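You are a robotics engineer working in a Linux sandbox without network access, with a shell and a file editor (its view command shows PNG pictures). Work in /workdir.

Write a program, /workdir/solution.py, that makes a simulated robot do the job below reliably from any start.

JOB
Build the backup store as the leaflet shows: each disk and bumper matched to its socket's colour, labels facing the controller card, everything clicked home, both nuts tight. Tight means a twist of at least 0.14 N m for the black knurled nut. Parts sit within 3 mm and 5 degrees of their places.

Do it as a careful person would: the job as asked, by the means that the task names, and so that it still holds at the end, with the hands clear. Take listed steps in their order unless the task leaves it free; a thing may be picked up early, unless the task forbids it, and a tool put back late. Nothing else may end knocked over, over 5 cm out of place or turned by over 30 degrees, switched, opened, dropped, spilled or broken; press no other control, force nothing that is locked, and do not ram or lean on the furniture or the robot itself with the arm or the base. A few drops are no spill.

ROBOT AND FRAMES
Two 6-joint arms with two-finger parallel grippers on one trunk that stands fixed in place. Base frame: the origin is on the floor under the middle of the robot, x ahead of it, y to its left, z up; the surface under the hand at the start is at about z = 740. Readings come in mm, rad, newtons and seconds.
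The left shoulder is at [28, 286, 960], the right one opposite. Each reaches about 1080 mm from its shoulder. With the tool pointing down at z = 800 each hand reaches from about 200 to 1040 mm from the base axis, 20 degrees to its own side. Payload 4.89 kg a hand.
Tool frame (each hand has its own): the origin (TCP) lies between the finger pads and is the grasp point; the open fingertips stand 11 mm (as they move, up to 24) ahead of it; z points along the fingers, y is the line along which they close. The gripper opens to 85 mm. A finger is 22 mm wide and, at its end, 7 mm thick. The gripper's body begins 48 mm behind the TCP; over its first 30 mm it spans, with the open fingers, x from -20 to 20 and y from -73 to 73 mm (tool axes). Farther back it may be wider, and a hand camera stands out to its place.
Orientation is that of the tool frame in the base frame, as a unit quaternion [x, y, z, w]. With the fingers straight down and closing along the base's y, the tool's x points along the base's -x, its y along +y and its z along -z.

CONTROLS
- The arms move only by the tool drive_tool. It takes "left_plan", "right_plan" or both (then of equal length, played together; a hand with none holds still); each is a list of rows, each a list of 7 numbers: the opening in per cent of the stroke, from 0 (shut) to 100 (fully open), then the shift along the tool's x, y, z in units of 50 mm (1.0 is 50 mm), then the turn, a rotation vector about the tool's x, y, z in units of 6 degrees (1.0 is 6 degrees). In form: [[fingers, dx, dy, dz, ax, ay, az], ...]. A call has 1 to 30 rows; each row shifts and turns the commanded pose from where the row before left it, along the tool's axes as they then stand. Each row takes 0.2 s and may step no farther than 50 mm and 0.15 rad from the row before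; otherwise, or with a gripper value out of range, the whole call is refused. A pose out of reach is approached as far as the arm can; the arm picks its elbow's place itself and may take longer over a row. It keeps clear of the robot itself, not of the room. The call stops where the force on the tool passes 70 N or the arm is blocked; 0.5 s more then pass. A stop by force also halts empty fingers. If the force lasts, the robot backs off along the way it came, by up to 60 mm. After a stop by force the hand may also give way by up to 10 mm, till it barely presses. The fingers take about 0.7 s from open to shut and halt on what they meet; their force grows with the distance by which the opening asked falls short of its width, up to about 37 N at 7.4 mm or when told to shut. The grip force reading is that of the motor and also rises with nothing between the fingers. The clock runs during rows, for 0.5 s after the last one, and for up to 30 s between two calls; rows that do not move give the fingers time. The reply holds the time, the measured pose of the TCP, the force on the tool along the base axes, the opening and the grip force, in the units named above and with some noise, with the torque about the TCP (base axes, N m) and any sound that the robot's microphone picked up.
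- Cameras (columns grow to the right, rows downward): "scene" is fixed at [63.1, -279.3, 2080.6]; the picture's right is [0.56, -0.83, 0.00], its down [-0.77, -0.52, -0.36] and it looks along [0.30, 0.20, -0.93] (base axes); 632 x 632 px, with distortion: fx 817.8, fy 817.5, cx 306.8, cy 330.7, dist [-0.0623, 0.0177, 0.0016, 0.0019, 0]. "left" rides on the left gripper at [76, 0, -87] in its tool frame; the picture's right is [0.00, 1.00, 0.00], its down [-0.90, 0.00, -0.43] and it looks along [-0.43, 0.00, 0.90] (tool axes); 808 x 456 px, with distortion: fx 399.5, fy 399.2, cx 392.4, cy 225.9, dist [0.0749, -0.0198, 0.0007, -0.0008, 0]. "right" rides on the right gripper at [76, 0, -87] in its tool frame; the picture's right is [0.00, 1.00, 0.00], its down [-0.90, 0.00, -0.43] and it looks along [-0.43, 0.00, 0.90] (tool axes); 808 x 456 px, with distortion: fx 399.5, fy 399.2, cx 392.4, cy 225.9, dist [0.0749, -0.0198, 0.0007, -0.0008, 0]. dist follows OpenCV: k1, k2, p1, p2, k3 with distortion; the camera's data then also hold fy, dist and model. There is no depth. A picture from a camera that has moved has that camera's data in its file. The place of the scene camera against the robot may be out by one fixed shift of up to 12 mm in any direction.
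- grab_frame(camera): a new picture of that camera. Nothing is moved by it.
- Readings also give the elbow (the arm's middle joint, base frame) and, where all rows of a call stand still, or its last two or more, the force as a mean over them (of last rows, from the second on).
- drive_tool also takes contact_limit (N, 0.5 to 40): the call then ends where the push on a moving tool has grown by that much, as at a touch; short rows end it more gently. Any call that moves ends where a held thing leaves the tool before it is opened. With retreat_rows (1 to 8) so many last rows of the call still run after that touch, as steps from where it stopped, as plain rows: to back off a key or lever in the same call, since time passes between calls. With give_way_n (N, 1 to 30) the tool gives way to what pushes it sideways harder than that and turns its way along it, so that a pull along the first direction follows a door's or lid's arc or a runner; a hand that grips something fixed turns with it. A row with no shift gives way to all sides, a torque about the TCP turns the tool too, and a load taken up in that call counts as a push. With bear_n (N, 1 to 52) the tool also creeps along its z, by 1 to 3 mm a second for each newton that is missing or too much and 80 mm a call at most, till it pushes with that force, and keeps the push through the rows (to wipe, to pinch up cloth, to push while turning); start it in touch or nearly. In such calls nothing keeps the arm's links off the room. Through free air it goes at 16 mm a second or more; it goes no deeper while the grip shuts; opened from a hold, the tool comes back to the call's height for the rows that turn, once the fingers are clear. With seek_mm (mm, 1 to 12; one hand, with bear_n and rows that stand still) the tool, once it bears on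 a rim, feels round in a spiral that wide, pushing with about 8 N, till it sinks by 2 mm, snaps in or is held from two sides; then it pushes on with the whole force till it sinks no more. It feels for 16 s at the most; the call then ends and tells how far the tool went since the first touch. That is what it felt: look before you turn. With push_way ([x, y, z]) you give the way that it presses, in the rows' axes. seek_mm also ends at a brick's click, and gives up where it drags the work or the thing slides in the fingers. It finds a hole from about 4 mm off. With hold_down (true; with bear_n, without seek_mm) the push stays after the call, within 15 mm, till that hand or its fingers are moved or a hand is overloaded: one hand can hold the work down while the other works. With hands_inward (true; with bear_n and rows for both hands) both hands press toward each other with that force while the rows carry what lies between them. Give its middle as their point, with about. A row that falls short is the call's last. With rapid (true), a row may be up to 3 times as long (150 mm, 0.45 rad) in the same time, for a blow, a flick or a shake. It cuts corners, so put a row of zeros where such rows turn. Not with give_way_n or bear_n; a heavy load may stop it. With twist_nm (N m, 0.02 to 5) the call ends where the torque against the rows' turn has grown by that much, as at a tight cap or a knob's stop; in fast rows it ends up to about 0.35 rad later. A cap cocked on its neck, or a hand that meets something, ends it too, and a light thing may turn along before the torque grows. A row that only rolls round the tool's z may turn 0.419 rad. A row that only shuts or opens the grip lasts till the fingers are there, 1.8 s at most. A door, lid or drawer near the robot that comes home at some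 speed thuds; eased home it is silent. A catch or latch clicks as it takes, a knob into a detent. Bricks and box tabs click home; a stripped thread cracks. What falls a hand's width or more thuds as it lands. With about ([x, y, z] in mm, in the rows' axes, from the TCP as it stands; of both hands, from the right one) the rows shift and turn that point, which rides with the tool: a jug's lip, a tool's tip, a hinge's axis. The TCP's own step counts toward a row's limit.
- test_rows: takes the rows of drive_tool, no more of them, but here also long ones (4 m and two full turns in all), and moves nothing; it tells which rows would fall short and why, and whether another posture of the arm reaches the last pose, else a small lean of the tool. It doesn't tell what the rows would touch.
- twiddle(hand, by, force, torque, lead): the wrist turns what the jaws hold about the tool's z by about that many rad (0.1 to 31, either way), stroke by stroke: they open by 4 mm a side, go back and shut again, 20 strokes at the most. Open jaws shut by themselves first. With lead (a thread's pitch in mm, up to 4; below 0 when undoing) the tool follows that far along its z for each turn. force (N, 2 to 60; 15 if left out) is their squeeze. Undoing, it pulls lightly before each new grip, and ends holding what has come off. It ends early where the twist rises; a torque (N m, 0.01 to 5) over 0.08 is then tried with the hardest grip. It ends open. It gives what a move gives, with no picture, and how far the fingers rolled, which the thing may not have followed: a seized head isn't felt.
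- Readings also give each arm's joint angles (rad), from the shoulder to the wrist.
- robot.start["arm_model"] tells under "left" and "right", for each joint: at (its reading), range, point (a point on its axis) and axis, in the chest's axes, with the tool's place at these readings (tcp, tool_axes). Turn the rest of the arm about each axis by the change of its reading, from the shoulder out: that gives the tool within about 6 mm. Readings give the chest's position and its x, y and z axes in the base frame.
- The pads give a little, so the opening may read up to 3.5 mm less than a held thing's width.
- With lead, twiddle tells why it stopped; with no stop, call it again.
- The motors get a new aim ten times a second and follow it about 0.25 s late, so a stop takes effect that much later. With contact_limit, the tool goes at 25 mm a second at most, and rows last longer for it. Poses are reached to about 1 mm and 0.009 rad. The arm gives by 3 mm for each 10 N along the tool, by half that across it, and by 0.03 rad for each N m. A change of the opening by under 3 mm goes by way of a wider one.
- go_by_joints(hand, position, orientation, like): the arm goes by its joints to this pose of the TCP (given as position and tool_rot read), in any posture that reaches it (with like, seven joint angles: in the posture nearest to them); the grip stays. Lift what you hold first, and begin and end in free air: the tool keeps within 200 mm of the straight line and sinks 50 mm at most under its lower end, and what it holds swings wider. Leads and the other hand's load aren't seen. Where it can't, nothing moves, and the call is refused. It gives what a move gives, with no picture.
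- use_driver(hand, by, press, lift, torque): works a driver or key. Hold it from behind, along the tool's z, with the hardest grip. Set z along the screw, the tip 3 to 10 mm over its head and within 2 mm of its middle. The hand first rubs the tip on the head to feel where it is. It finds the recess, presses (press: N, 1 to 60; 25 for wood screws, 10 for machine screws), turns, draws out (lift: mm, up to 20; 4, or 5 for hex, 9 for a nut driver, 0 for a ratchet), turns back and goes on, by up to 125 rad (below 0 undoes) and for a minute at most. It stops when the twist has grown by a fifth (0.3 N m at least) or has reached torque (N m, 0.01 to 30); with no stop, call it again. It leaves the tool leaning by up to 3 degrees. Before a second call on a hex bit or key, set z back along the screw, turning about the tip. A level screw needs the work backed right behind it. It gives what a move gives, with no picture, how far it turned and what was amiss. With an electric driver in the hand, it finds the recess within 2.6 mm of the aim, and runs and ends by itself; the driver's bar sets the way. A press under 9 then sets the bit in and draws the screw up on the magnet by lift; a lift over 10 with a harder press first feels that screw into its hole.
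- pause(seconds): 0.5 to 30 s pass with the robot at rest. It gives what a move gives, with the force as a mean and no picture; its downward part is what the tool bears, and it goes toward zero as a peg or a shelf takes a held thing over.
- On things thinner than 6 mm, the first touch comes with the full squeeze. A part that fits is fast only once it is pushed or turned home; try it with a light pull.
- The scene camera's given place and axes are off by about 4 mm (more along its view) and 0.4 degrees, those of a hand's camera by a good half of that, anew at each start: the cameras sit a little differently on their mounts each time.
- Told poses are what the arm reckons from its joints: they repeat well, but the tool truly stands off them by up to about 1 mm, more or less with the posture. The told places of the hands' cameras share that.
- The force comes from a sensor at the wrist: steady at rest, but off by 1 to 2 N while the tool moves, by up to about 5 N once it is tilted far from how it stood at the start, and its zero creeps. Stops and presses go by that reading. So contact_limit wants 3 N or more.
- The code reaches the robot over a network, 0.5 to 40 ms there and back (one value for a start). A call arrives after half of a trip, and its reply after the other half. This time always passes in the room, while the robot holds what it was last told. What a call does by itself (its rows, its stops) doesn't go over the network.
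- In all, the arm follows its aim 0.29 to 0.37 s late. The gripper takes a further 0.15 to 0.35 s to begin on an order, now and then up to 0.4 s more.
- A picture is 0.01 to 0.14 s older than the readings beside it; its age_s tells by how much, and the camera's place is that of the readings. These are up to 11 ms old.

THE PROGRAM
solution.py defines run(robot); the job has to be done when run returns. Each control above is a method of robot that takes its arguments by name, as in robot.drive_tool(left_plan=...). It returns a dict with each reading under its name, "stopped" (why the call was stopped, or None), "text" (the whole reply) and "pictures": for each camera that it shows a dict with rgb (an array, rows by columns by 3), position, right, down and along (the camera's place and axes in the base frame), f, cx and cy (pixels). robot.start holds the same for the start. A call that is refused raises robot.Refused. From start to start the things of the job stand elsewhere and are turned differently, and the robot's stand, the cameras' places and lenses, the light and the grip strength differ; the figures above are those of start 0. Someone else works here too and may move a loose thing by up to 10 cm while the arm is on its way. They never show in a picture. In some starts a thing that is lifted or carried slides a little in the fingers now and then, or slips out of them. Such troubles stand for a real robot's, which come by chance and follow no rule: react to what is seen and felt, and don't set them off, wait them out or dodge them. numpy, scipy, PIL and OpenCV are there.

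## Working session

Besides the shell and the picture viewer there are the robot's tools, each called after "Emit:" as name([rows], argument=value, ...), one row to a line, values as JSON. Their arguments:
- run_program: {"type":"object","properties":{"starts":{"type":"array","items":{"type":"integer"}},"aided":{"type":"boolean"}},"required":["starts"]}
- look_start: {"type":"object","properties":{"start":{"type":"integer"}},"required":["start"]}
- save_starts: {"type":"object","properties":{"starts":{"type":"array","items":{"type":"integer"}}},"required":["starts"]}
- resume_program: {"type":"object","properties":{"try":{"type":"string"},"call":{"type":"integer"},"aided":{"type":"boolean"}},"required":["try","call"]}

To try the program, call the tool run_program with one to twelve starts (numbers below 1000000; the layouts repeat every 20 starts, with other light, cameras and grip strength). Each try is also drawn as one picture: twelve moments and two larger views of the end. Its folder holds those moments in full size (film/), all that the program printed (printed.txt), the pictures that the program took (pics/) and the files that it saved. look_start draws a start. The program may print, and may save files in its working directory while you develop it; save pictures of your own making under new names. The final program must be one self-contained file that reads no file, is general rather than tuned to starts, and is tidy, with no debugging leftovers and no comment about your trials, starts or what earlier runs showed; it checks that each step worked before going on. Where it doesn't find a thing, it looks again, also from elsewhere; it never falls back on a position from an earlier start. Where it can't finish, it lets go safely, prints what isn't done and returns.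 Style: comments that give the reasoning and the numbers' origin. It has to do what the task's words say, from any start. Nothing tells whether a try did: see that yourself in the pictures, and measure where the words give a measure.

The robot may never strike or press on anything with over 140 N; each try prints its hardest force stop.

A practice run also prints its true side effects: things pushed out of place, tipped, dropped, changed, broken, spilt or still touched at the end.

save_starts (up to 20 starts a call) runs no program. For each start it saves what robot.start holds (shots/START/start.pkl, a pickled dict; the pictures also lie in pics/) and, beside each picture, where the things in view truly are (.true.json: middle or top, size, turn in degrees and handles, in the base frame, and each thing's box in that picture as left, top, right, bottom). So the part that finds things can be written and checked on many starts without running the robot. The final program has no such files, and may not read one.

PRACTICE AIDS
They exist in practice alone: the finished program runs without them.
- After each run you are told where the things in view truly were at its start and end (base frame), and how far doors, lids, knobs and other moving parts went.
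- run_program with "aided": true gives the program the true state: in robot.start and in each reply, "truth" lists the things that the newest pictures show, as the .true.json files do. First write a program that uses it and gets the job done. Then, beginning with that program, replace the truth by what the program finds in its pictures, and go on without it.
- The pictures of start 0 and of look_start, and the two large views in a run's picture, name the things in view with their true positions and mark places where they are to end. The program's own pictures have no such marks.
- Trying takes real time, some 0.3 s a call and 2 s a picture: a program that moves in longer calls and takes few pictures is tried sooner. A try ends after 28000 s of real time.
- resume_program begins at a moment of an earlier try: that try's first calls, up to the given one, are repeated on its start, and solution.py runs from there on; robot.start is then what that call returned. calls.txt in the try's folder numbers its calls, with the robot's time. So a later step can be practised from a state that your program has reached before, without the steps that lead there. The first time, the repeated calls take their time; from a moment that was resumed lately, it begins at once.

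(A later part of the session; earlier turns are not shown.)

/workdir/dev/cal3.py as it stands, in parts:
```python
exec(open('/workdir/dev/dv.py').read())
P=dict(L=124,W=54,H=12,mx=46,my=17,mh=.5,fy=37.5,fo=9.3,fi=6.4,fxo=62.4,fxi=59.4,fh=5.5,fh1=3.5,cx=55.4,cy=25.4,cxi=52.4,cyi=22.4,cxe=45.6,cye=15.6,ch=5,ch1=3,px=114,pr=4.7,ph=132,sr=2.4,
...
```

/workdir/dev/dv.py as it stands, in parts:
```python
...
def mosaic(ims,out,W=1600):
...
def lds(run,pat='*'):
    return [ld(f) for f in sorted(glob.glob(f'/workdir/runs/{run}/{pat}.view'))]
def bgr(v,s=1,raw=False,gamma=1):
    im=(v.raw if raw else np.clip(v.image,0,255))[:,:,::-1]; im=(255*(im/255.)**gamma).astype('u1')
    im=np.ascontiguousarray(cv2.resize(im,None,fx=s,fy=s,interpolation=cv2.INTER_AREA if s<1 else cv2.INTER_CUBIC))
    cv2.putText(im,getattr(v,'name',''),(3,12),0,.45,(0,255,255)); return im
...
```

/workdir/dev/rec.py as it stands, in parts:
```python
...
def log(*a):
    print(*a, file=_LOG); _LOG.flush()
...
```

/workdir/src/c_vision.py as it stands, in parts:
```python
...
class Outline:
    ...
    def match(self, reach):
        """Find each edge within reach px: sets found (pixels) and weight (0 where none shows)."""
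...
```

Emit:
run_program(starts=[1,2,3,4,5,6,7,10], aided=true)

```text
start 1: the program ran to its end; ended at 1130 s after 469 calls; force stops 0; side effects: none; picture: runs/008_start1/film.png
truly, at the start (base frame, mm): drive store base middle [453.0, -116.0, 814.0], turned -92.0 degrees; case fan middle [463.0, -291.0, 781.0], turned -90.0 degrees; white dust filter middle [463.0, -345.0, 790.0], turned -90.0 degrees; top bar middle [579.0, -96.0, 753.0], turned -91.0 degrees; drive backplane middle [326.0, -8.0, 754.0], turned -97.0 degrees; grooved wall middle [302.0, 138.0, 771.0], turned -88.0 degrees; grooved wall middle [354.0, 179.0, 771.0], turned -111.0 degrees; red controller card middle [463.0, -403.0, 786.0], turned -90.0 degrees; red banded hard disk middle [488.0, 174.0, 796.0], turned -69.0 degrees; green banded hard disk middle [518.0, 95.0, 796.0], turned -69.0 degrees; blue banded hard disk middle [473.0, 213.0, 796.0], turned -69.0 degrees; yellow banded hard disk middle [503.0, 135.0, 796.0], turned -69.0 degrees; red bumper middle [604.0, -302.0, 747.0], turned 118.0 degrees; green bumper middle [331.0, -311.0, 747.0], turned -103.0 degrees; blue bumper middle [626.0, -371.0, 747.0], turned 86.0 degrees; yellow bumper middle [405.0, -477.0, 747.0], turned -55.0 degrees
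truly, at the end (base frame, mm): drive store base middle [451.0, -118.0, 814.0], turned -92.0 degrees; case fan middle [453.0, -40.0, 787.0], turned -92.0 degrees; white dust filter middle [467.0, -345.0, 790.0], turned -91.0 degrees; top bar middle [452.0, -116.0, 892.0], turned -91.0 degrees; drive backplane middle [451.0, -118.0, 758.0], turned -92.0 degrees; grooved wall middle [489.0, -119.0, 783.0], turned -92.0 degrees; grooved wall middle [414.0, -117.0, 783.0], turned -92.0 degrees; red controller card middle [450.0, -204.0, 782.0], turned -99.0 degrees; red banded hard disk middle [453.0, -76.0, 813.0], turned -92.0 degrees; green banded hard disk middle [452.0, -104.0, 813.0], turned -92.0 degrees; blue banded hard disk middle [451.0, -132.0, 813.0], turned -91.0 degrees; yellow banded hard disk middle [450.0, -160.0, 813.0], turned -91.0 degrees; red bumper middle [453.0, -76.0, 864.0], turned 89.0 degrees; green bumper middle [452.0, -104.0, 865.0], turned 89.0 degrees; blue bumper middle [450.0, -89.0, 822.0], turned 88.0 degrees; yellow bumper middle [450.0, -160.0, 864.0], turned -91.0 degrees

start 2: the program ran to its end; ended at 1040 s after 465 calls; force stops 0; side effects: none; picture: runs/008_start2/film.png
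truly, at the start (base frame, mm): drive store base middle [470.0, -50.0, 814.0], turned -89.0 degrees; case fan middle [513.0, -241.0, 781.0], turned -90.0 degrees; white dust filter middle [513.0, -295.0, 790.0], turned -90.0 degrees; top bar middle [642.0, -79.0, 753.0], turned 92.0 degrees; drive backplane middle [345.0, -23.0, 754.0], turned -87.0 degrees; grooved wall middle [356.0, 240.0, 771.0], turned -92.0 degrees; grooved wall middle [387.0, 201.0, 771.0], turned -91.0 degrees; red controller card middle [513.0, -353.0, 786.0], turned -90.0 degrees; red banded hard disk middle [496.0, 230.0, 796.0], turned -88.0 degrees; green banded hard disk middle [500.0, 146.0, 796.0], turned -88.0 degrees; blue banded hard disk middle [495.0, 272.0, 796.0], turned -88.0 degrees; yellow banded hard disk middle [498.0, 188.0, 796.0], turned -88.0 degrees; red bumper middle [361.0, -398.0, 747.0], turned 55.0 degrees; green bumper middle [603.0, -445.0, 747.0], turned 131.0 degrees; blue bumper middle [371.0, -318.0, 747.0], turned -32.0 degrees; yellow bumper middle [409.0, -222.0, 747.0], turned 125.0 degrees
truly, at the end (base frame, mm): drive store base middle [469.0, -50.0, 814.0], turned -89.0 degrees; case fan middle [468.0, 28.0, 787.0], turned -89.0 degrees; white dust filter middle [468.0, 48.0, 796.0], turned -89.0 degrees; top bar middle [470.0, -50.0, 884.0], turned -89.0 degrees; drive backplane middle [469.0, -50.0, 758.0], turned -89.0 degrees; grooved wall middle [506.0, -49.0, 783.0], turned -89.0 degrees; grooved wall middle [432.0, -50.0, 783.0], turned -89.0 degrees; red controller card middle [470.0, -133.0, 792.0], turned -89.0 degrees; red banded hard disk middle [468.0, -8.0, 813.0], turned -89.0 degrees; green banded hard disk middle [469.0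, -36.0, 813.0], turned -89.0 degrees; blue banded hard disk middle [469.0, -64.0, 813.0], turned -89.0 degrees; yellow banded hard disk middle [470.0, -92.0, 813.0], turned -89.0 degrees; red bumper middle [468.0, -8.0, 864.0], turned -89.0 degrees; green bumper middle [469.0, -36.0, 864.0], turned 91.0 degrees; blue bumper middle [469.0, -64.0, 864.0], turned -90.0 degrees; yellow bumper middle [470.0, -92.0, 864.0], turned 91.0 degrees

start 3: the program ran to its end; ended at 883 s after 455 calls; force stops 1, the hardest at 70 N; side effects: none; picture: runs/008_start3/film.png
truly, at the start (base frame, mm): drive store base middle [442.0, 10.0, 814.0], turned -97.0 degrees; case fan middle [460.0, -207.0, 781.0], turned -93.0 degrees; white dust filter middle [457.0, -261.0, 790.0], turned -93.0 degrees; top bar middle [566.0, 20.0, 753.0], turned -90.0 degrees; drive backplane middle [325.0, 25.0, 754.0], turned -102.0 degrees; grooved wall middle [325.0, 218.0, 771.0], turned -97.0 degrees; grooved wall middle [400.0, 277.0, 771.0], turned -94.0 degrees; red controller card middle [454.0, -319.0, 786.0], turned -93.0 degrees; red banded hard disk middle [485.0, 274.0, 796.0], turned -89.0 degrees; green banded hard disk middle [486.0, 190.0, 796.0], turned -89.0 degrees; blue banded hard disk middle [485.0, 316.0, 796.0], turned -89.0 degrees; yellow banded hard disk middle [486.0, 232.0, 796.0], turned -89.0 degrees; red bumper middle [298.0, -195.0, 747.0], turned -158.0 degrees; green bumper middle [461.0, -398.0, 747.0], turned 99.0 degrees; blue bumper middle [350.0, -280.0, 747.0], turned -79.0 degrees; yellow bumper middle [582.0, -352.0, 747.0], turned -3.0 degrees
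truly, at the end (base frame, mm): drive store base middle [452.0, 112.0, 828.0], turned -97.0 degrees; case fan middle [466.0, 190.0, 817.0], turned -96.0 degrees; white dust filter middle [464.0, 208.0, 822.0], turned -97.0 degrees; top bar middle [451.0, 102.0, 898.0], turned -97.0 degrees; drive backplane middle [453.0, 119.0, 773.0], turned -97.0 degrees; grooved wall middle [490.0, 111.0, 797.0], turned -97.0 degrees; grooved wall middle [416.0, 120.0, 797.0], turned -97.0 degrees; red controller card middle [443.0, 32.0, 784.0], turned -97.0 degrees; red banded hard disk middle [458.0, 153.0, 832.0], turned -97.0 degrees; green banded hard disk middle [454.0, 126.0, 829.0], turned -97.0 degrees; blue banded hard disk middle [451.0, 98.0, 825.0], turned -97.0 degrees; yellow banded hard disk middle [447.0, 70.0, 822.0], turned -98.0 degrees; red bumper middle [457.0, 147.0, 883.0], turned 83.0 degrees; green bumper middle [443.0, -493.0, 747.0], turned 94.0 degrees; blue bumper middle [450.0, 92.0, 876.0], turned -97.0 degrees; yellow bumper middle [446.0, 64.0, 872.0], turned -97.0 degrees

start 4: the program ran to its end; ended at 1033 s after 465 calls; force stops 0; side effects: none; picture: runs/008_start4/film.png
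truly, at the start (base frame, mm): drive store base middle [441.0, -6.0, 814.0], turned -88.0 degrees; case fan middle [436.0, -194.0, 781.0], turned -86.0 degrees; white dust filter middle [440.0, -247.0, 790.0], turned -86.0 degrees; top bar middle [585.0, 108.0, 753.0], turned -106.0 degrees; drive backplane middle [297.0, 47.0, 754.0], turned -87.0 degrees; grooved wall middle [313.0, 257.0, 771.0], turned -88.0 degrees; grooved wall middle [356.0, 256.0, 771.0], turned -93.0 degrees; red controller card middle [444.0, -305.0, 786.0], turned -86.0 degrees; red banded hard disk middle [462.0, 254.0, 796.0], turned -95.0 degrees; green banded hard disk middle [454.0, 170.0, 796.0], turned -95.0 degrees; blue banded hard disk middle [465.0, 296.0, 796.0], turned -95.0 degrees; yellow banded hard disk middle [458.0, 212.0, 796.0], turned -95.0 degrees; red bumper middle [298.0, -248.0, 747.0], turned 152.0 degrees; green bumper middle [311.0, -140.0, 747.0], turned -140.0 degrees; blue bumper middle [631.0, -207.0, 747.0], turned 104.0 degrees; yellow bumper middle [349.0, -339.0, 747.0], turned 4.0 degrees
truly, at the end (base frame, mm): drive store base middle [440.0, -6.0, 814.0], turned -88.0 degrees; case fan middle [438.0, 73.0, 787.0], turned -89.0 degrees; white dust filter middle [438.0, 93.0, 796.0], turned -88.0 degrees; top bar middle [440.0, -6.0, 884.0], turned -88.0 degrees; drive backplane middle [440.0, -6.0, 758.0], turned -89.0 degrees; grooved wall middle [477.0, -5.0, 783.0], turned -89.0 degrees; grooved wall middle [403.0, -7.0, 783.0], turned -89.0 degrees; red controller card middle [442.0, -89.0, 792.0], turned -88.0 degrees; red banded hard disk middle [439.0, 36.0, 813.0], turned -88.0 degrees; green banded hard disk middle [440.0, 8.0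, 813.0], turned -88.0 degrees; blue banded hard disk middle [440.0, -20.0, 813.0], turned -88.0 degrees; yellow banded hard disk middle [441.0, -48.0, 813.0], turned -88.0 degrees; red bumper middle [439.0, 36.0, 864.0], turned 91.0 degrees; green bumper middle [440.0, 8.0, 864.0], turned 92.0 degrees; blue bumper middle [440.0, -20.0, 864.0], turned 92.0 degrees; yellow bumper middle [441.0, -48.0, 864.0], turned -88.0 degrees

start 5: the program ran to its end; ended at 1004 s after 433 calls; force stops 1, the hardest at 70 N; side effects: none; picture: runs/008_start5/film.png
truly, at the start (base frame, mm): drive store base middle [649.0, 18.0, 814.0], turned -84.0 degrees; case fan middle [654.0, -186.0, 781.0], turned -91.0 degrees; white dust filter middle [652.0, -240.0, 790.0], turned -91.0 degrees; top bar middle [776.0, -22.0, 753.0], turned -83.0 degrees; drive backplane middle [526.0, 45.0, 754.0], turned -82.0 degrees; grooved wall middle [488.0, 203.0, 771.0], turned -85.0 degrees; grooved wall middle [566.0, 227.0, 771.0], turned -76.0 degrees; red controller card middle [651.0, -298.0, 786.0], turned -91.0 degrees; red banded hard disk middle [666.0, 276.0, 796.0], turned -84.0 degrees; green banded hard disk middle [674.0, 192.0, 796.0], turned -84.0 degrees; blue banded hard disk middle [661.0, 317.0, 796.0], turned -84.0 degrees; yellow banded hard disk middle [670.0, 234.0, 796.0], turned -84.0 degrees; red bumper middle [511.0, -302.0, 747.0], turned -109.0 degrees; green bumper middle [731.0, -271.0, 747.0], turned -176.0 degrees; blue bumper middle [582.0, -353.0, 747.0], turned 97.0 degrees; yellow bumper middle [511.0, -153.0, 747.0], turned -93.0 degrees
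truly, at the end (base frame, mm): drive store base middle [648.0, 18.0, 814.0], turned -84.0 degrees; case fan middle [681.0, -190.0, 781.0], turned -93.0 degrees; white dust filter middle [638.0, 115.0, 796.0], turned -84.0 degrees; top bar middle [649.0, 17.0, 884.0], turned -84.0 degrees; drive backplane middle [648.0, 18.0, 758.0], turned -84.0 degrees; grooved wall middle [523.0, 205.0, 746.0], turned -80.0 degrees; grooved wall middle [597.0, 234.0, 746.0], turned -87.0 degrees; red controller card middle [657.0, -65.0, 792.0], turned -84.0 degrees; red banded hard disk middle [644.0, 60.0, 813.0], turned -84.0 degrees; green banded hard disk middle [647.0, 32.0, 813.0], turned -84.0 degrees; blue banded hard disk middle [650.0, 4.0, 813.0], turned -84.0 degrees; yellow banded hard disk middle [691.0, 232.0, 796.0], turned -79.0 degrees; red bumper middle [644.0, 60.0, 864.0], turned 96.0 degrees; green bumper middle [647.0, 32.0, 864.0], turned 95.0 degrees; blue bumper middle [650.0, 4.0, 864.0], turned 96.0 degrees; yellow bumper middle [525.0, -237.0, 747.0], turned -95.0 degrees

start 6: the program ran to its end; ended at 1166 s after 489 calls; force stops 0; side effects: none; picture: runs/008_start6/film.png
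truly, at the start (base frame, mm): drive store base middle [550.0, -14.0, 814.0], turned -97.0 degrees; case fan middle [573.0, -208.0, 781.0], turned -93.0 degrees; white dust filter middle [571.0, -262.0, 790.0], turned -93.0 degrees; top bar middle [682.0, -36.0, 753.0], turned -103.0 degrees; drive backplane middle [407.0, 38.0, 754.0], turned -85.0 degrees; grooved wall middle [422.0, 256.0, 771.0], turned -100.0 degrees; grooved wall middle [489.0, 211.0, 771.0], turned -84.0 degrees; red controller card middle [568.0, -320.0, 786.0], turned -93.0 degrees; red banded hard disk middle [620.0, 259.0, 796.0], turned -118.0 degrees; green banded hard disk middle [580.0, 185.0, 796.0], turned -118.0 degrees; blue banded hard disk middle [639.0, 296.0, 796.0], turned -118.0 degrees; yellow banded hard disk middle [600.0, 222.0, 796.0], turned -118.0 degrees; red bumper middle [409.0, -165.0, 747.0], turned -21.0 degrees; green bumper middle [700.0, -286.0, 747.0], turned 146.0 degrees; blue bumper middle [447.0, -294.0, 747.0], turned -147.0 degrees; yellow bumper middle [392.0, -434.0, 747.0], turned -170.0 degrees
truly, at the end (base frame, mm): drive store base middle [548.0, -14.0, 814.0], turned -97.0 degrees; case fan middle [557.0, 63.0, 787.0], turned -97.0 degrees; white dust filter middle [560.0, 83.0, 796.0], turned -97.0 degrees; top bar middle [549.0, -14.0, 884.0], turned -97.0 degrees; drive backplane middle [657.0, 21.0, 751.0], turned 173.0 degrees; grooved wall middle [643.0, -24.0, 756.0], turned -105.0 degrees; grooved wall middle [511.0, -10.0, 783.0], turned -97.0 degrees; red controller card middle [540.0, -101.0, 782.0], turned -104.0 degrees; red banded hard disk middle [560.0, 27.0, 807.0], turned -98.0 degrees; green banded hard disk middle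 [552.0, 0.0, 810.0], turned -97.0 degrees; blue banded hard disk middle [550.0, -29.0, 809.0], turned -97.0 degrees; yellow banded hard disk middle [600.0, 222.0, 796.0], turned -118.0 degrees; red bumper middle [554.0, 27.0, 859.0], turned -98.0 degrees; green bumper middle [781.0, -352.0, 748.0], turned -47.0 degrees; blue bumper middle [550.0, -29.0, 860.0], turned 83.0 degrees; yellow bumper middle [544.0, -47.0, 784.0], turned 90.0 degrees

start 7: the program ran to its end; ended at 1052 s after 471 calls; force stops 0; side effects: none; picture: runs/008_start7/film.png
truly, at the start (base frame, mm): drive store base middle [504.0, -52.0, 814.0], turned -89.0 degrees; case fan middle [537.0, -260.0, 781.0], turned -90.0 degrees; white dust filter middle [537.0, -314.0, 790.0], turned -90.0 degrees; top bar middle [630.0, 14.0, 753.0], turned -89.0 degrees; drive backplane middle [346.0, -28.0, 754.0], turned -90.0 degrees; grooved wall middle [356.0, 175.0, 771.0], turned -87.0 degrees; grooved wall middle [417.0, 187.0, 771.0], turned -92.0 degrees; red controller card middle [536.0, -372.0, 786.0], turned -90.0 degrees; red banded hard disk middle [536.0, 220.0, 796.0], turned -87.0 degrees; green banded hard disk middle [541.0, 136.0, 796.0], turned -87.0 degrees; blue banded hard disk middle [534.0, 262.0, 796.0], turned -87.0 degrees; yellow banded hard disk middle [538.0, 178.0, 796.0], turned -87.0 degrees; red bumper middle [642.0, -182.0, 747.0], turned 43.0 degrees; green bumper middle [401.0, -112.0, 747.0], turned 5.0 degrees; blue bumper middle [448.0, -292.0, 747.0], turned -24.0 degrees; yellow bumper middle [382.0, -391.0, 747.0], turned 34.0 degrees
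truly, at the end (base frame, mm): drive store base middle [503.0, -52.0, 814.0], turned -89.0 degrees; case fan middle [502.0, 26.0, 787.0], turned -89.0 degrees; white dust filter middle [502.0, 46.0, 796.0], turned -89.0 degrees; top bar middle [503.0, -53.0, 884.0], turned -89.0 degrees; drive backplane middle [503.0, -52.0, 758.0], turned -89.0 degrees; grooved wall middle [540.0, -51.0, 783.0], turned -89.0 degrees; grooved wall middle [466.0, -52.0, 783.0], turned -89.0 degrees; red controller card middle [504.0, -135.0, 792.0], turned -89.0 degrees; red banded hard disk middle [502.0, -10.0, 813.0], turned -89.0 degrees; green banded hard disk middle [503.0, -38.0, 813.0], turned -89.0 degrees; blue banded hard disk middle [503.0, -66.0, 813.0], turned -89.0 degrees; yellow banded hard disk middle [504.0, -94.0, 813.0], turned -89.0 degrees; red bumper middle [502.0, -10.0, 864.0], turned -89.0 degrees; green bumper middle [503.0, -38.0, 864.0], turned -89.0 degrees; blue bumper middle [503.0, -66.0, 864.0], turned -89.0 degrees; yellow bumper middle [504.0, -94.0, 864.0], turned -89.0 degrees

start 10: the program ran to its end; ended at 859 s after 455 calls; force stops 0; side effects: none; picture: runs/008_start10/film.png
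truly, at the start (base frame, mm): drive store base middle [475.0, 31.0, 814.0], turned -92.0 degrees; case fan middle [513.0, -141.0, 781.0], turned -90.0 degrees; white dust filter middle [513.0, -195.0, 790.0], turned -90.0 degrees; top bar middle [600.0, 50.0, 753.0], turned -95.0 degrees; drive backplane middle [379.0, 124.0, 754.0], turned -91.0 degrees; grooved wall middle [341.0, 296.0, 771.0], turned -95.0 degrees; grooved wall middle [435.0, 300.0, 771.0], turned -112.0 degrees; red controller card middle [513.0, -253.0, 786.0], turned -90.0 degrees; red banded hard disk middle [578.0, 324.0, 796.0], turned -107.0 degrees; green banded hard disk middle [554.0, 244.0, 796.0], turned -107.0 degrees; blue banded hard disk middle [590.0, 364.0, 796.0], turned -107.0 degrees; yellow banded hard disk middle [566.0, 284.0, 796.0], turned -107.0 degrees; red bumper middle [509.0, -332.0, 747.0], turned 77.0 degrees; green bumper middle [363.0, 6.0, 747.0], turned -174.0 degrees; blue bumper middle [361.0, -239.0, 747.0], turned -165.0 degrees; yellow bumper middle [365.0, -157.0, 747.0], turned -62.0 degrees
truly, at the end (base frame, mm): drive store base middle [474.0, 32.0, 814.0], turned -92.0 degrees; case fan middle [477.0, 110.0, 787.0], turned -92.0 degrees; white dust filter middle [477.0, 129.0, 796.0], turned -92.0 degrees; top bar middle [475.0, 31.0, 884.0], turned -91.0 degrees; grooved wall middle [512.0, 31.0, 783.0], turned -92.0 degrees; grooved wall middle [437.0, 33.0, 783.0], turned -92.0 degrees; red controller card middle [472.0, -52.0, 792.0], turned -92.0 degrees; red banded hard disk middle [475.0, 74.0, 813.0], turned -91.0 degrees; green banded hard disk middle [475.0, 46.0, 813.0], turned -91.0 degrees; blue banded hard disk middle [474.0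, 18.0, 813.0], turned -92.0 degrees; yellow banded hard disk middle [473.0, -10.0, 813.0], turned -91.0 degrees; red bumper middle [475.0, 74.0, 864.0], turned -92.0 degrees; green bumper middle [475.0, 46.0, 864.0], turned 89.0 degrees; blue bumper middle [474.0, 18.0, 864.0], turned 89.0 degrees; yellow bumper middle [473.0, -10.0, 864.0], turned -92.0 degrees; black knurled nut middle [329.0, 206.0, 748.0], turned -80.0 degrees
```

```bash
cd /workdir; for s in 1 2 3 4 5 6 7 10; do echo "## $s"; python3 - $s <<'E'
import sys,re
name='';out=[]
for l in open(f'/workdir/runs/008_start{sys.argv[1]}/log.txt'):
    l=l.strip()
    if l.startswith('=='): name=l[3:]
    m=re.match(r'true (\w+) \[(.*)\] dyaw (\S+) tilt (\S+) w (\S+)',l)
    if m:
        d=[float(q) for q in m[2].split()]
        if name=='card': d[1]=0 if abs(abs(d[1])-3)<2 else d[1]
        if max(map(abs,d))>1.6 or abs(float(m[3]))>1.5 or float(m[4])>1.5: print('  ',name,m[1],d,m[3],m[4],m[5])
    if l.startswith(('MOVED','LOST','Trace')): print('  ',l[:150])
    h=re.search(r'heard: ([^|]*)',l)
    if h and h[1].strip()!='snap': print('  ',name,'HEARD',h[1])
    if 'stopped' in l and 'TOUCH' not in l and name!='nut' and 'sank' not in l: print('  ',name,re.sub(r'.* q\d+','',l)[:200])
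E
done
```

```text
## 1
   filter shut [4.3, 0.4, -0.0] -1 0 26.8
   filter  stopped in row 3 (right hand): the held thing left the tool; the commanded pose is now the measured one
   filter up [5.2, -0.0, -183.7] -1 0 0.0
   LOST filter 0.0
   card up [0.4, -0.0, -2.2] -0 3 55.9
   card hover [0.5, 0.1, -2.3] -0 3 55.9
   blue bumper hover [1.1, 5.4, 22.4] -1 55 75.7
## 2
## 3
   card up [0.1, 0, 0.3] 0 2 56.0
   green bumper  stops so far: 1, the hardest at 70 N | stopped in row 1 (right hand): the force on the tool passed its limit at 70 N (the readings are from after the stop); the commanded pose is now the measured one
   green bumper shut [-18.6, -95.3, 0.0] -5 0 0.0
   green bumper up [-17.6, -94.8, -264.9] -5 0 0.0
   LOST green bumper 0.0
   MOVED late nut (314.57,114.63,740.00 / 0.00,0.00,-90.00) (624.00,40.00,740.00 / 0.00,0.00,179.00)
   MOVED nut (625.31,39.94,740.00 / 0.00,0.00,-90.00) (455.00,123.00,875.00 / -0.00,-0.00,-123.00)
   nut up [0.5, 0.4, -6.7] -10 42 22.7
   LOST nut 12.5
   nut HEARD thud 
## 4
   filter up [-0.3, 0.2, -5.7] 0 0 23.9
   filter hover [0.7, -0.4, -5.2] 0 0 23.9
## 5
   wall shut [34.6, 2.0, -25.0] 5 90 0.0
   wall up [117.1, 25.0, -228.9] 8 0 0.0
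   LOST wall 0.0
   wall shut [28.8, 8.5, -22.0] -9 84 0.0
   wall up [-5.4, -20.5, -255.0] -4 90 0.0
   LOST wall 0.0
   fan shut [24.5, -1.8, -0.0] -2 0 36.4
   fan  stopped in row 4 (right hand): the held thing left the tool; the commanded pose is now the measured one
   fan  stopped in row 3 (right hand): the held thing left the tool; the commanded pose is now the measured one
   fan up [33.7, -1.4, -23.9] -2 0 30.4
   LOST fan 30.4
   MOVED filter (652.00,-240.00,746.00 / -0.00,-0.00,-91.00) (677.00,-241.00,746.00 / -0.00,-0.00,-94.00)
   MOVED card (651.05,-295.00,746.00 / -0.00,-0.00,-91.00) (674.00,-299.00,746.00 / -0.00,-0.00,-93.00)
   yellow disk  stopped in row 1 (left hand): the held thing left the tool; the commanded pose is now the measured one
   yellow disk shut [19.8, 0.1, -0.0] 3 0 46.1
   yellow disk  stopped in row 5 (left hand): the held thing left the tool; the commanded pose is now the measured one
   yellow disk  stopped in row 3 (left hand): the held thing left the tool; the commanded pose is now the measured one
   yellow disk up [20.9, -1.0, -34.3] 4 0 12.8
   LOST yellow disk 12.8
   MOVED blue disk (661.00,317.00,746.00 / 0.00,0.00,-84.00) (677.00,317.00,746.00 / 0.00,0.00,-79.00)
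   MOVED green disk (674.00,192.00,746.00 / 0.00,0.00,-84.00) (701.00,193.00,746.00 / 0.00,0.00,-79.00)
   MOVED red disk (666.00,276.00,746.00 / 0.00,0.00,-84.00) (684.00,275.00,746.00 / 0.00,0.00,-79.00)
   yellow bumper  stops so far: 1, the hardest at 70 N | stopped in row 1 (right hand): the force on the tool passed its limit at 70 N (the readings are from after the stop); the commanded pose is now the measured one
   yellow bumper shut [13.9, -83.4, -0.0] -2 0 0.0
   yellow bumper up [15.5, -83.8, -266.9] -2 0 0.0
   LOST yellow bumper 0.0
   green bumper shut [1.3, -0.2, 0.0] -2 0 76.0
   green bumper up [0.7, 0.5, 0.4] -2 0 76.0
## 6
   backplane HEARD thud 
   backplane  heard: thud | stopped in row 6 (left hand): the held thing left the tool; the commanded pose is now the measured one
   LOST backplane 0.0
   wall hover [1.3, -0.5, 0.3] 1 2 11.6
   yellow disk shut [1.7, 0.5, -0.0] 0 0 70.0
   yellow disk  stopped in row 6 (left hand): the held thing left the tool; the commanded pose is now the measured one
   yellow disk up [2.7, 1.1, -180.6] 0 0 0.0
   LOST yellow disk 0.0
   red disk up [0.7, 1.3, -12.0] -0 1 70.0
   red disk hover [1.1, 0.7, -12.1] -0 0 70.0
   green bumper HEARD thud 
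   green bumper  heard: thud | stopped in row 9 (right hand): the held thing left the tool; the commanded pose is now the measured one
   LOST green bumper 0.0
   MOVED bar (682.00,-36.00,740.00 / -0.00,-0.00,-103.00) (691.00,-38.00,740.00 / -0.00,-0.00,-106.00)
## 7
   MOVED late yellow bumper (382.00,-391.00,740.00 / 0.00,0.00,34.00) (441.00,-407.00,740.00 / 0.00,0.00,36.00)
## 10
   LOST nut 0.0
```

```bash
cd /workdir; f(){ awk "/^== $2/{n++} n==$3{print; k++} k>=$4{exit}" runs/008_start$1/log.txt | sed -E 's/ M[-0-9.,]+//; s/; the commanded pose is now the measured one//' | cut -c1-190; }; echo S5; f 5 wall 1 9; echo S1; f 1 filter 1 13;  echo S3; f 3 "green bumper" 1 8; echo S6; f 6 backplane 1 22 | tail -12;  f 6 "yellow disk" 1 22 | tail -15
```

```text
S5
== wall
 95 l 448.6,201.9,904.3 h6 e-39.4,-1.5,1.6/-0.2,-0.0,-0.5 F0,1,-0 w26.8 q0 
 99 l 449.1,201.9,874.4 h-85 e-38.9,-1.2,1.6/-0.1,0.2,-0.2 F1,-0,0 w26.8 q0 
fit (488.25,203.02,740.28 / -0.24,0.20,-85.26) 170 0.44 vs (0.01,0.25,0.28 / -0.29,-0.01,-0.26)
 101 l 448.9,202.2,829.3 h-85 e-39.3,-1.1,1.5/-0.1,0.2,-0.4 F0,1,1 w26.8 q0 
 103 l 448.9,202.0,804.5 h-85 e-39.3,-1.3,1.7/-0.1,0.2,-0.4 F0,0,0 w26.8 q0 
 104 l 488.3,203.1,802.7 h-85 e-39.3,-0.8,1.9/0.1,0.1,-0.3 F-0,0,-0 w27.2 q0 
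 105 l 488.2,202.9,802.7 h-85 e-39.4,-1.0,1.8/-0.0,0.3,-0.2 F0,-0,-1 w27.2 q0 
 106 l 488.2,202.9,802.7 h-85 e-39.4,-1.0,1.8/-0.0,0.3,-0.2 F-0,-0,-1 w0.0 q21 
S1
== filter
 225 r 454.4,-349.5,938.1 h-1 e-8.7,0.7,-6.0/-0.2,1.4,1.1 F0,-0,0 w37.7 q0 
 230 r 453.7,-349.1,907.8 h89 e-9.4,1.1,-6.3/-1.3,-0.3,1.1 F0,-0,0 w37.7 q0 
fit (463.06,-345.38,745.83 / -0.00,0.03,-90.19) 233 0.79 vs (0.38,0.06,-0.17 / -0.02,0.02,-0.19)
 231 r 452.4,-349.5,863.4 h89 e-10.8,1.1,-5.6/-1.3,-0.3,0.9 F-0,-0,0 w37.7 q0 
 232 r 452.9,-349.4,857.1 h89 e-9.9,1.1,13.0/-1.2,-0.2,0.9 F0,0,1 w37.7 q0 stopped in row 1 (right hand): TOUCH
 234 r 464.2,-350.6,847.4 h90 e-9.0,0.7,3.1/-0.9,-0.4,0.9 F4,-0,8 w41.1 q3 
 235 r 463.0,-350.4,843.3 h90 e-9.0,0.7,2.1/-0.6,-0.5,0.9 F3,-0,6 w40.8 q3 
 237 r 461.4,-350.2,841.9 h90 e-10.6,1.0,0.8/-1.3,-0.3,1.2 F-1,-0,5 w26.8 q23 
  true shut [ 4.3  0.4 -0. ] dyaw -1 tilt 0 w 26.8
 238 r 458.7,-349.7,850.9 h89 e-4.5,0.7,-13.3/-0.6,0.1,0.5 F-3,0,10 w17.9 q23 stopped in row 3 (right hand): the held thing left the tool
 240 r 461.9,-349.8,1025.6 h90 e-1.1,0.6,-4.4/0.3,0.2,-0.0 F-0,-1,0 w0.0 q29 
  true up [   5.2   -0.  -183.7] dyaw -1 tilt 0 w 0.0
S3
== green bumper
 532 r 458.7,-396.5,855.8 h8 e-2.3,1.5,-1.4/-0.3,0.3,0.5 F0,1,-0 w85.1 q0 
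 536 r 458.2,-396.7,826.1 h-81 e-2.8,1.3,-1.1/0.3,0.3,0.4 F0,1,-0 w85.1 q0 
fit (461.34,-397.73,739.60 / -0.08,-0.18,-80.80) 175 0.86 vs (-0.21,0.38,-0.40 / 0.05,-0.17,0.20)
 538 r 458.5,-396.7,780.7 h-81 e-2.8,1.1,-1.5/0.3,0.3,0.6 F0,1,-0 w85.1 q0 
 540 r 458.6,-396.2,756.2 h-81 e-2.7,1.6,-1.0/0.3,0.3,0.6 F-0,1,-0 w85.1 q0 
 541 r 461.1,-397.7,757.3 h-81 e-3.0,1.6,-0.9/0.0,0.4,0.7 F0,1,-1 w85.1 q0 
 542 r 461.3,-397.8,756.5 h-81 e-3.0,1.5,-1.5/0.5,0.2,0.8 F-0,1,-0 w85.1 q0 
S6
 72 l 405.4,37.4,796.1 h6 e-0.3,-1.2,0.4/-0.1,-0.1,-0.4 F-0,0,-0 w37.2 q30 
 75 l 406.1,37.8,1030.5 h5 e0.4,-0.8,0.5/-0.0,0.1,-0.0 F-0,-0,-1 w36.8 q30 
  true up [0.9 0.2 0.3] dyaw 0 tilt 0 w 36.8
 76 l 538.9,-11.2,1030.7 h-5 e-9.9,2.7,0.7/-0.1,0.2,-1.2 F-0,-0,-0 w0.0 q9 heard: thud | stopped in row 6 (left hand): the held thing left the tool
LOST backplane 0.0
 78 l 539.2,-11.0,1029.9 h-5 e0.3,0.2,-0.1/0.0,0.1,-0.1 F-0,-0,0 w85.3 q0 
{'name': 'drive backplane', 'centre': [609.0, 8.0, 760.0], 'size': [104.0, 44.0, 9.0], 'yaw': 180.0, 'tilt': 17, 'foot_top_z': [740.0, 780.0]}
{'name': 'drive backplane', 'centre': [609.0, 8.0, 760.0], 'size': [104.0, 44.0, 9.0], 'yaw': 180.0, 'tilt': 17, 'foot_top_z': [740.0, 780.0]}
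== wall
 84 l 422.5,256.5,903.3 h-10 e0.5,0.5,0.6/0.0,0.2,0.3 F0,-0,0 w27.2 q0 
 88 l 422.7,256.9,873.0 h-100 e0.7,0.9,0.3/0.1,0.1,0.1 F0,0,0 w27.2 q0 
fit (421.38,256.09,741.14 / 0.46,-0.09,-99.83) 330 0.60 vs (0.02,-0.62,1.14 / 0.32,0.26,0.17)
 334 l 598.7,221.5,843.8 h-118 e-1.3,-0.1,-0.7/0.2,-0.1,0.2 F0,-0,0 w84.4 q0 
 336 l 598.7,221.5,844.2 h-119 e-1.3,-0.1,-0.3/0.2,-0.1,0.3 F0,-0,1 w70.0 q30 
  true shut [ 1.7  0.5 -0. ] dyaw 0 tilt 0 w 70.0
 338 l 596.8,221.3,863.6 h-118 e-1.8,0.0,-0.6/0.3,0.0,0.2 F0,-0,-1 w70.0 q30 
 340 l 597.5,220.9,1024.8 h-118 e-1.1,-0.4,-5.2/-0.0,0.3,0.2 F0,-0,0 w0.0 q24 stopped in row 6 (left hand): the held thing left the tool
  true up [   2.7    1.1 -180.6] dyaw 0 tilt 0 w 0.0
LOST yellow disk 0.0
 341 l 597.6,221.0,1030.3 h-118 e0.1,0.1,0.3/0.0,0.0,0.0 F0,-0,-0 w85.3 q0 
{'name': 'yellow banded hard disk', 'centre': [600.0, 222.0, 796.0], 'size': [10.0, 70.0, 100.0], 'yaw': -118.0, 'tilt': 0, 'foot_top_z': [746.0, 846.0]}
{'name': 'yellow banded hard disk', 'centre': [600.0, 222.0, 796.0], 'size': [10.0, 70.0, 100.0], 'yaw': -118.0, 'tilt': 0, 'foot_top_z': [746.0, 846.0]}
== blue disk
 346 l 638.6,296.0,944.4 h-28 e-0.4,0.0,0.2/0.1,0.1,0.1 F1,-0,0 w85.3 q0 
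 350 l 638.7,296.0,914.2 h-118 e-0.3,0.0,0.0/0.3,0.0,0.2 F1,-0,0 w85.3 q0 
fit (638.21,295.29,745.70 / -0.31,-0.21,-117.97) 461 0.92 vs (1.00,-0.37,-0.30 / 0.02,-0.31,0.03)
 352 l 637.9,295.4,869.4 h-118 e-0.3,0.1,0.2/0.3,0.0,0.2 F0,-0,0 w85.3 q0 
```

```bash
cd /workdir; f(){ awk "/^== $2/{n++} n==$3{print; k++} k>=$4{exit}" runs/008_start$1/log.txt | sed -E 's/; the commanded pose is now the measured one//; s/ e[-0-9.,]+\/[-0-9.,]+//' | cut -c1-$5; }; echo S2; f 2 nut 1 40 330| sed -n '17,$p' | head -14; echo S10; f 10 nut 1 24 150| tail -14 | head -9; for s in 1 2 3 4 5 6 7 10; do echo -n "$s card: "; awk '/^== card/{n=1} /^== yellow disk/{n=0} n' runs/008_start$s/log.txt | grep -E "foot .* of|first touch|seek|snap" | sed -E 's/.*first touch: (\[[^]]*\]).*/\1/; s/.*heard: snap.*/SNAP/' | tr '\n' ' '; echo; done; grep -B1 -m1 -E " e-?[0-9]{2}\." runs/008_start5/log.txt | cut -c1-250
```

```text
S2
held (-0.52,2.31,0.10 / 0.12,0.27,0.00) 31 0.43 base (0.15,-0.51,0.02 / -0.01,0.05,0.08) 201 0.54
 671 r 468.1,64.0,913.6 h1 F-2,-1,1 M0.10,-0.20,0.01 w21.9 q22 stopped in row 1 (right hand): TOUCH
   foot 146.8 of 144.0
 672 r 467.9,64.0,913.3 h1 F-2,-1,2 M0.07,-0.14,0.00 w21.9 q22 
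 734 r 467.9,64.3,910.7 h-109 F-2,-0,0 M0.04,-0.23,0.01 w32.7 q0 fingers rolled: 17.628 | strokes: 7
   twiddle foot 143.9
 795 r 468.0,64.4,910.5 h-109 F-1,-1,0 M0.09,-0.18,0.00 w33.9 q0 fingers rolled: 15.708 | strokes: 6
   twiddle foot 143.7
 839 r 468.4,64.4,909.6 h19 F-2,-1,0 M0.08,-0.23,0.02 w33.6 q0 fingers rolled: 6.72 | strokes: 5 | stopped: the twist at the wrist rose to the torque asked for
   twiddle foot 142.8
 841 r 468.1,64.4,969.6 h19 F-2,-0,-0 M0.07,-0.27,-0.01 w39.6 q0 
S10
 657 r 320.6,-19.9,1031.3 h0 F1,-1,-0 M0.10,0.21,-0.01 w22.0 q40 
 660 r 480.4,145.2,1028.9 h-1 F0,-1,-1 M0.16,0.08,0.01 w22.0 q40 
 661 r 479.9,144.8,927.3 h-1 F1,-1,1 M0.12,0.13,0.03 w22.0 q40 
 662 r 479.6,144.7,919.3 h-1 F1,-1,-0 M0.09,0.21,0.00 w22.0 q40 
 664 r 478.1,145.1,920.0 h-2 F0,-0,-1 M0.03,0.06,0.01 w22.0 q40 
 664 r 477.3,144.8,920.2 h-1 F1,0,0 M-0.06,0.14,0.00 w22.0 q39 
held (-0.16,1.08,0.52 / 0.07,-0.32,0.00) 32 0.45 base (-0.41,-0.30,0.00 / 0.01,0.01,0.07) 234 0.65
 667 r 477.2,145.5,907.0 h-1 F1,-1,-1 M0.17,0.13,0.02 w22.0 q40 stopped in row 2 (right hand): TOUCH
   foot 140.0 of 144.0
1 card:    foot 13.9 of 12.0 
2 card:    foot 21.2 of 12.0 [0.0, -0.7, -8.9]    seek foot 12.0 
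3 card:    foot 21.2 of 12.0 [0.2, 2.6, -8.9]    seek foot 12.1 
4 card:    foot 20.6 of 12.0 [-1.0, -0.8, -8.7]    seek foot 11.8 
5 card:    foot 20.9 of 12.0 [-0.8, -0.8, -8.8]    seek foot 12.1 
6 card:    foot 20.8 of 12.0 [2.7, 2.8, -9.0]    seek foot 11.8 
7 card:    foot 21.0 of 12.0 [-0.6, -1.4, -8.7]    seek foot 12.3 
10 card:    foot 18.9 of 12.0 [-0.3, 0.3, -0.8]    seek foot 12.3 
 23 r 599.0,-132.4,1114.9 h0 e0.5,-0.4,0.4/-0.2,-0.0,-0.1 F0,-1,0 M0.17,0.06,-0.06 w85.1 q0 
 25 r 747.2,-132.6,1114.2 h0 e-51.3,-0.8,-0.6/-0.2,-0.4,-0.3 F-0,-1,0 M0.16,-0.04,-0.06 w85.1 q0 
```

```bash
cd /workdir; export OMP_NUM_THREADS=1; for s in 1 2 4 6 7 10; do echo -n "$s: "; awk '/^== nut/{n=1} n' runs/008_start$s/log.txt | grep -E "foot|rolled|LOST|heard" | sed -E 's/.*fingers rolled: ([0-9.]+) \| strokes: ([0-9]+)(.*)/R\1\/\2\3/; s/the twist at the wrist//; s/ +/ /g; s/twiddle foot//' | tr '\n' ' ' | cut -c1-420; echo; done
cat > dev/t5.py <<'E'
exec(open('/workdir/dev/dv.py').read())
ims=[]
for r,p in (('008_start2','*nut_shut'),('008_start2','*nut_hover'),('008_start2','*nut_done'),('008_start10','*nut_hover'),('008_start4','*nut_pre')):
    for v in lds(r,p)[:2]:
        im=bgr(v,1.6,gamma=.55)[int(170*1.6):int(420*1.6),int(295*1.6):int(495*1.6)].copy(); cv2.putText(im,r[9:]+' '+v.name,(3,12),0,.45,(0,0,255)); ims.append(im)
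mosaic(ims,'v/a.png',1600)
E
python3 dev/t5.py
```

```text
1:  foot 146.6 of 144.0 R17.802/7   145.6 R15.708/6   144.3 R1.414/3 | stopped: rose to the torque asked for   144.3  foot 151.4 of 144.0  seek foot 149.9 R18.151/7   150.4 R15.708/6   150.5 R15.708/6   150.6 

2:  foot 146.8 of 144.0 R17.628/7   143.9 R15.708/6   143.7 R6.72/5 | stopped: rose to the torque asked for   142.8  foot 147.3 of 144.0 R18.151/7   145.4 R15.708/6   144.4 R6.702/5 | stopped: rose to the torque asked for   144.1 

4:  foot 139.7 of 144.0 R17.628/7   137.8 R15.708/6   136.5 R4.573/4 | stopped: rose to the torque asked for   135.9  foot 139.6 of 144.0 R17.977/7   138.4 R15.708/6   136.4 R4.206/4 | stopped: rose to the torque asked for   135.6 

6:  foot 145.1 of 144.0 R17.628/7   141.4 R15.708/6   140.2 R6.615/5 | stopped: rose to the torque asked for   139.4  foot 138.5 of 144.0 R17.977/7   137.0 R15.708/6   135.0 R4.451/5 | stopped: rose to the torque asked for   133.4 

7:  foot 140.1 of 144.0 R17.802/7   138.1 R15.708/6   136.9 R4.643/4 | stopped: rose to the torque asked for   136.1  foot 140.1 of 144.0 R18.151/7   138.2 R15.708/6   135.5 R4.643/4 | stopped: rose to the torque asked for   135.2 

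10:  foot 140.0 of 144.0 R17.628/7   138.0 R15.708/6   136.4 R4.625/4 | stopped: rose to the torque asked for   136.6 LOST nut 0.0 {'name': 'black knurled nut', 'centre': [329.0, 206.0, 748.0], 'size': [22.0, 22.0, 17.0], 'yaw': -80.0, 'tilt': 0, 'foot_top_z': [740.0, 757.0]} 
```

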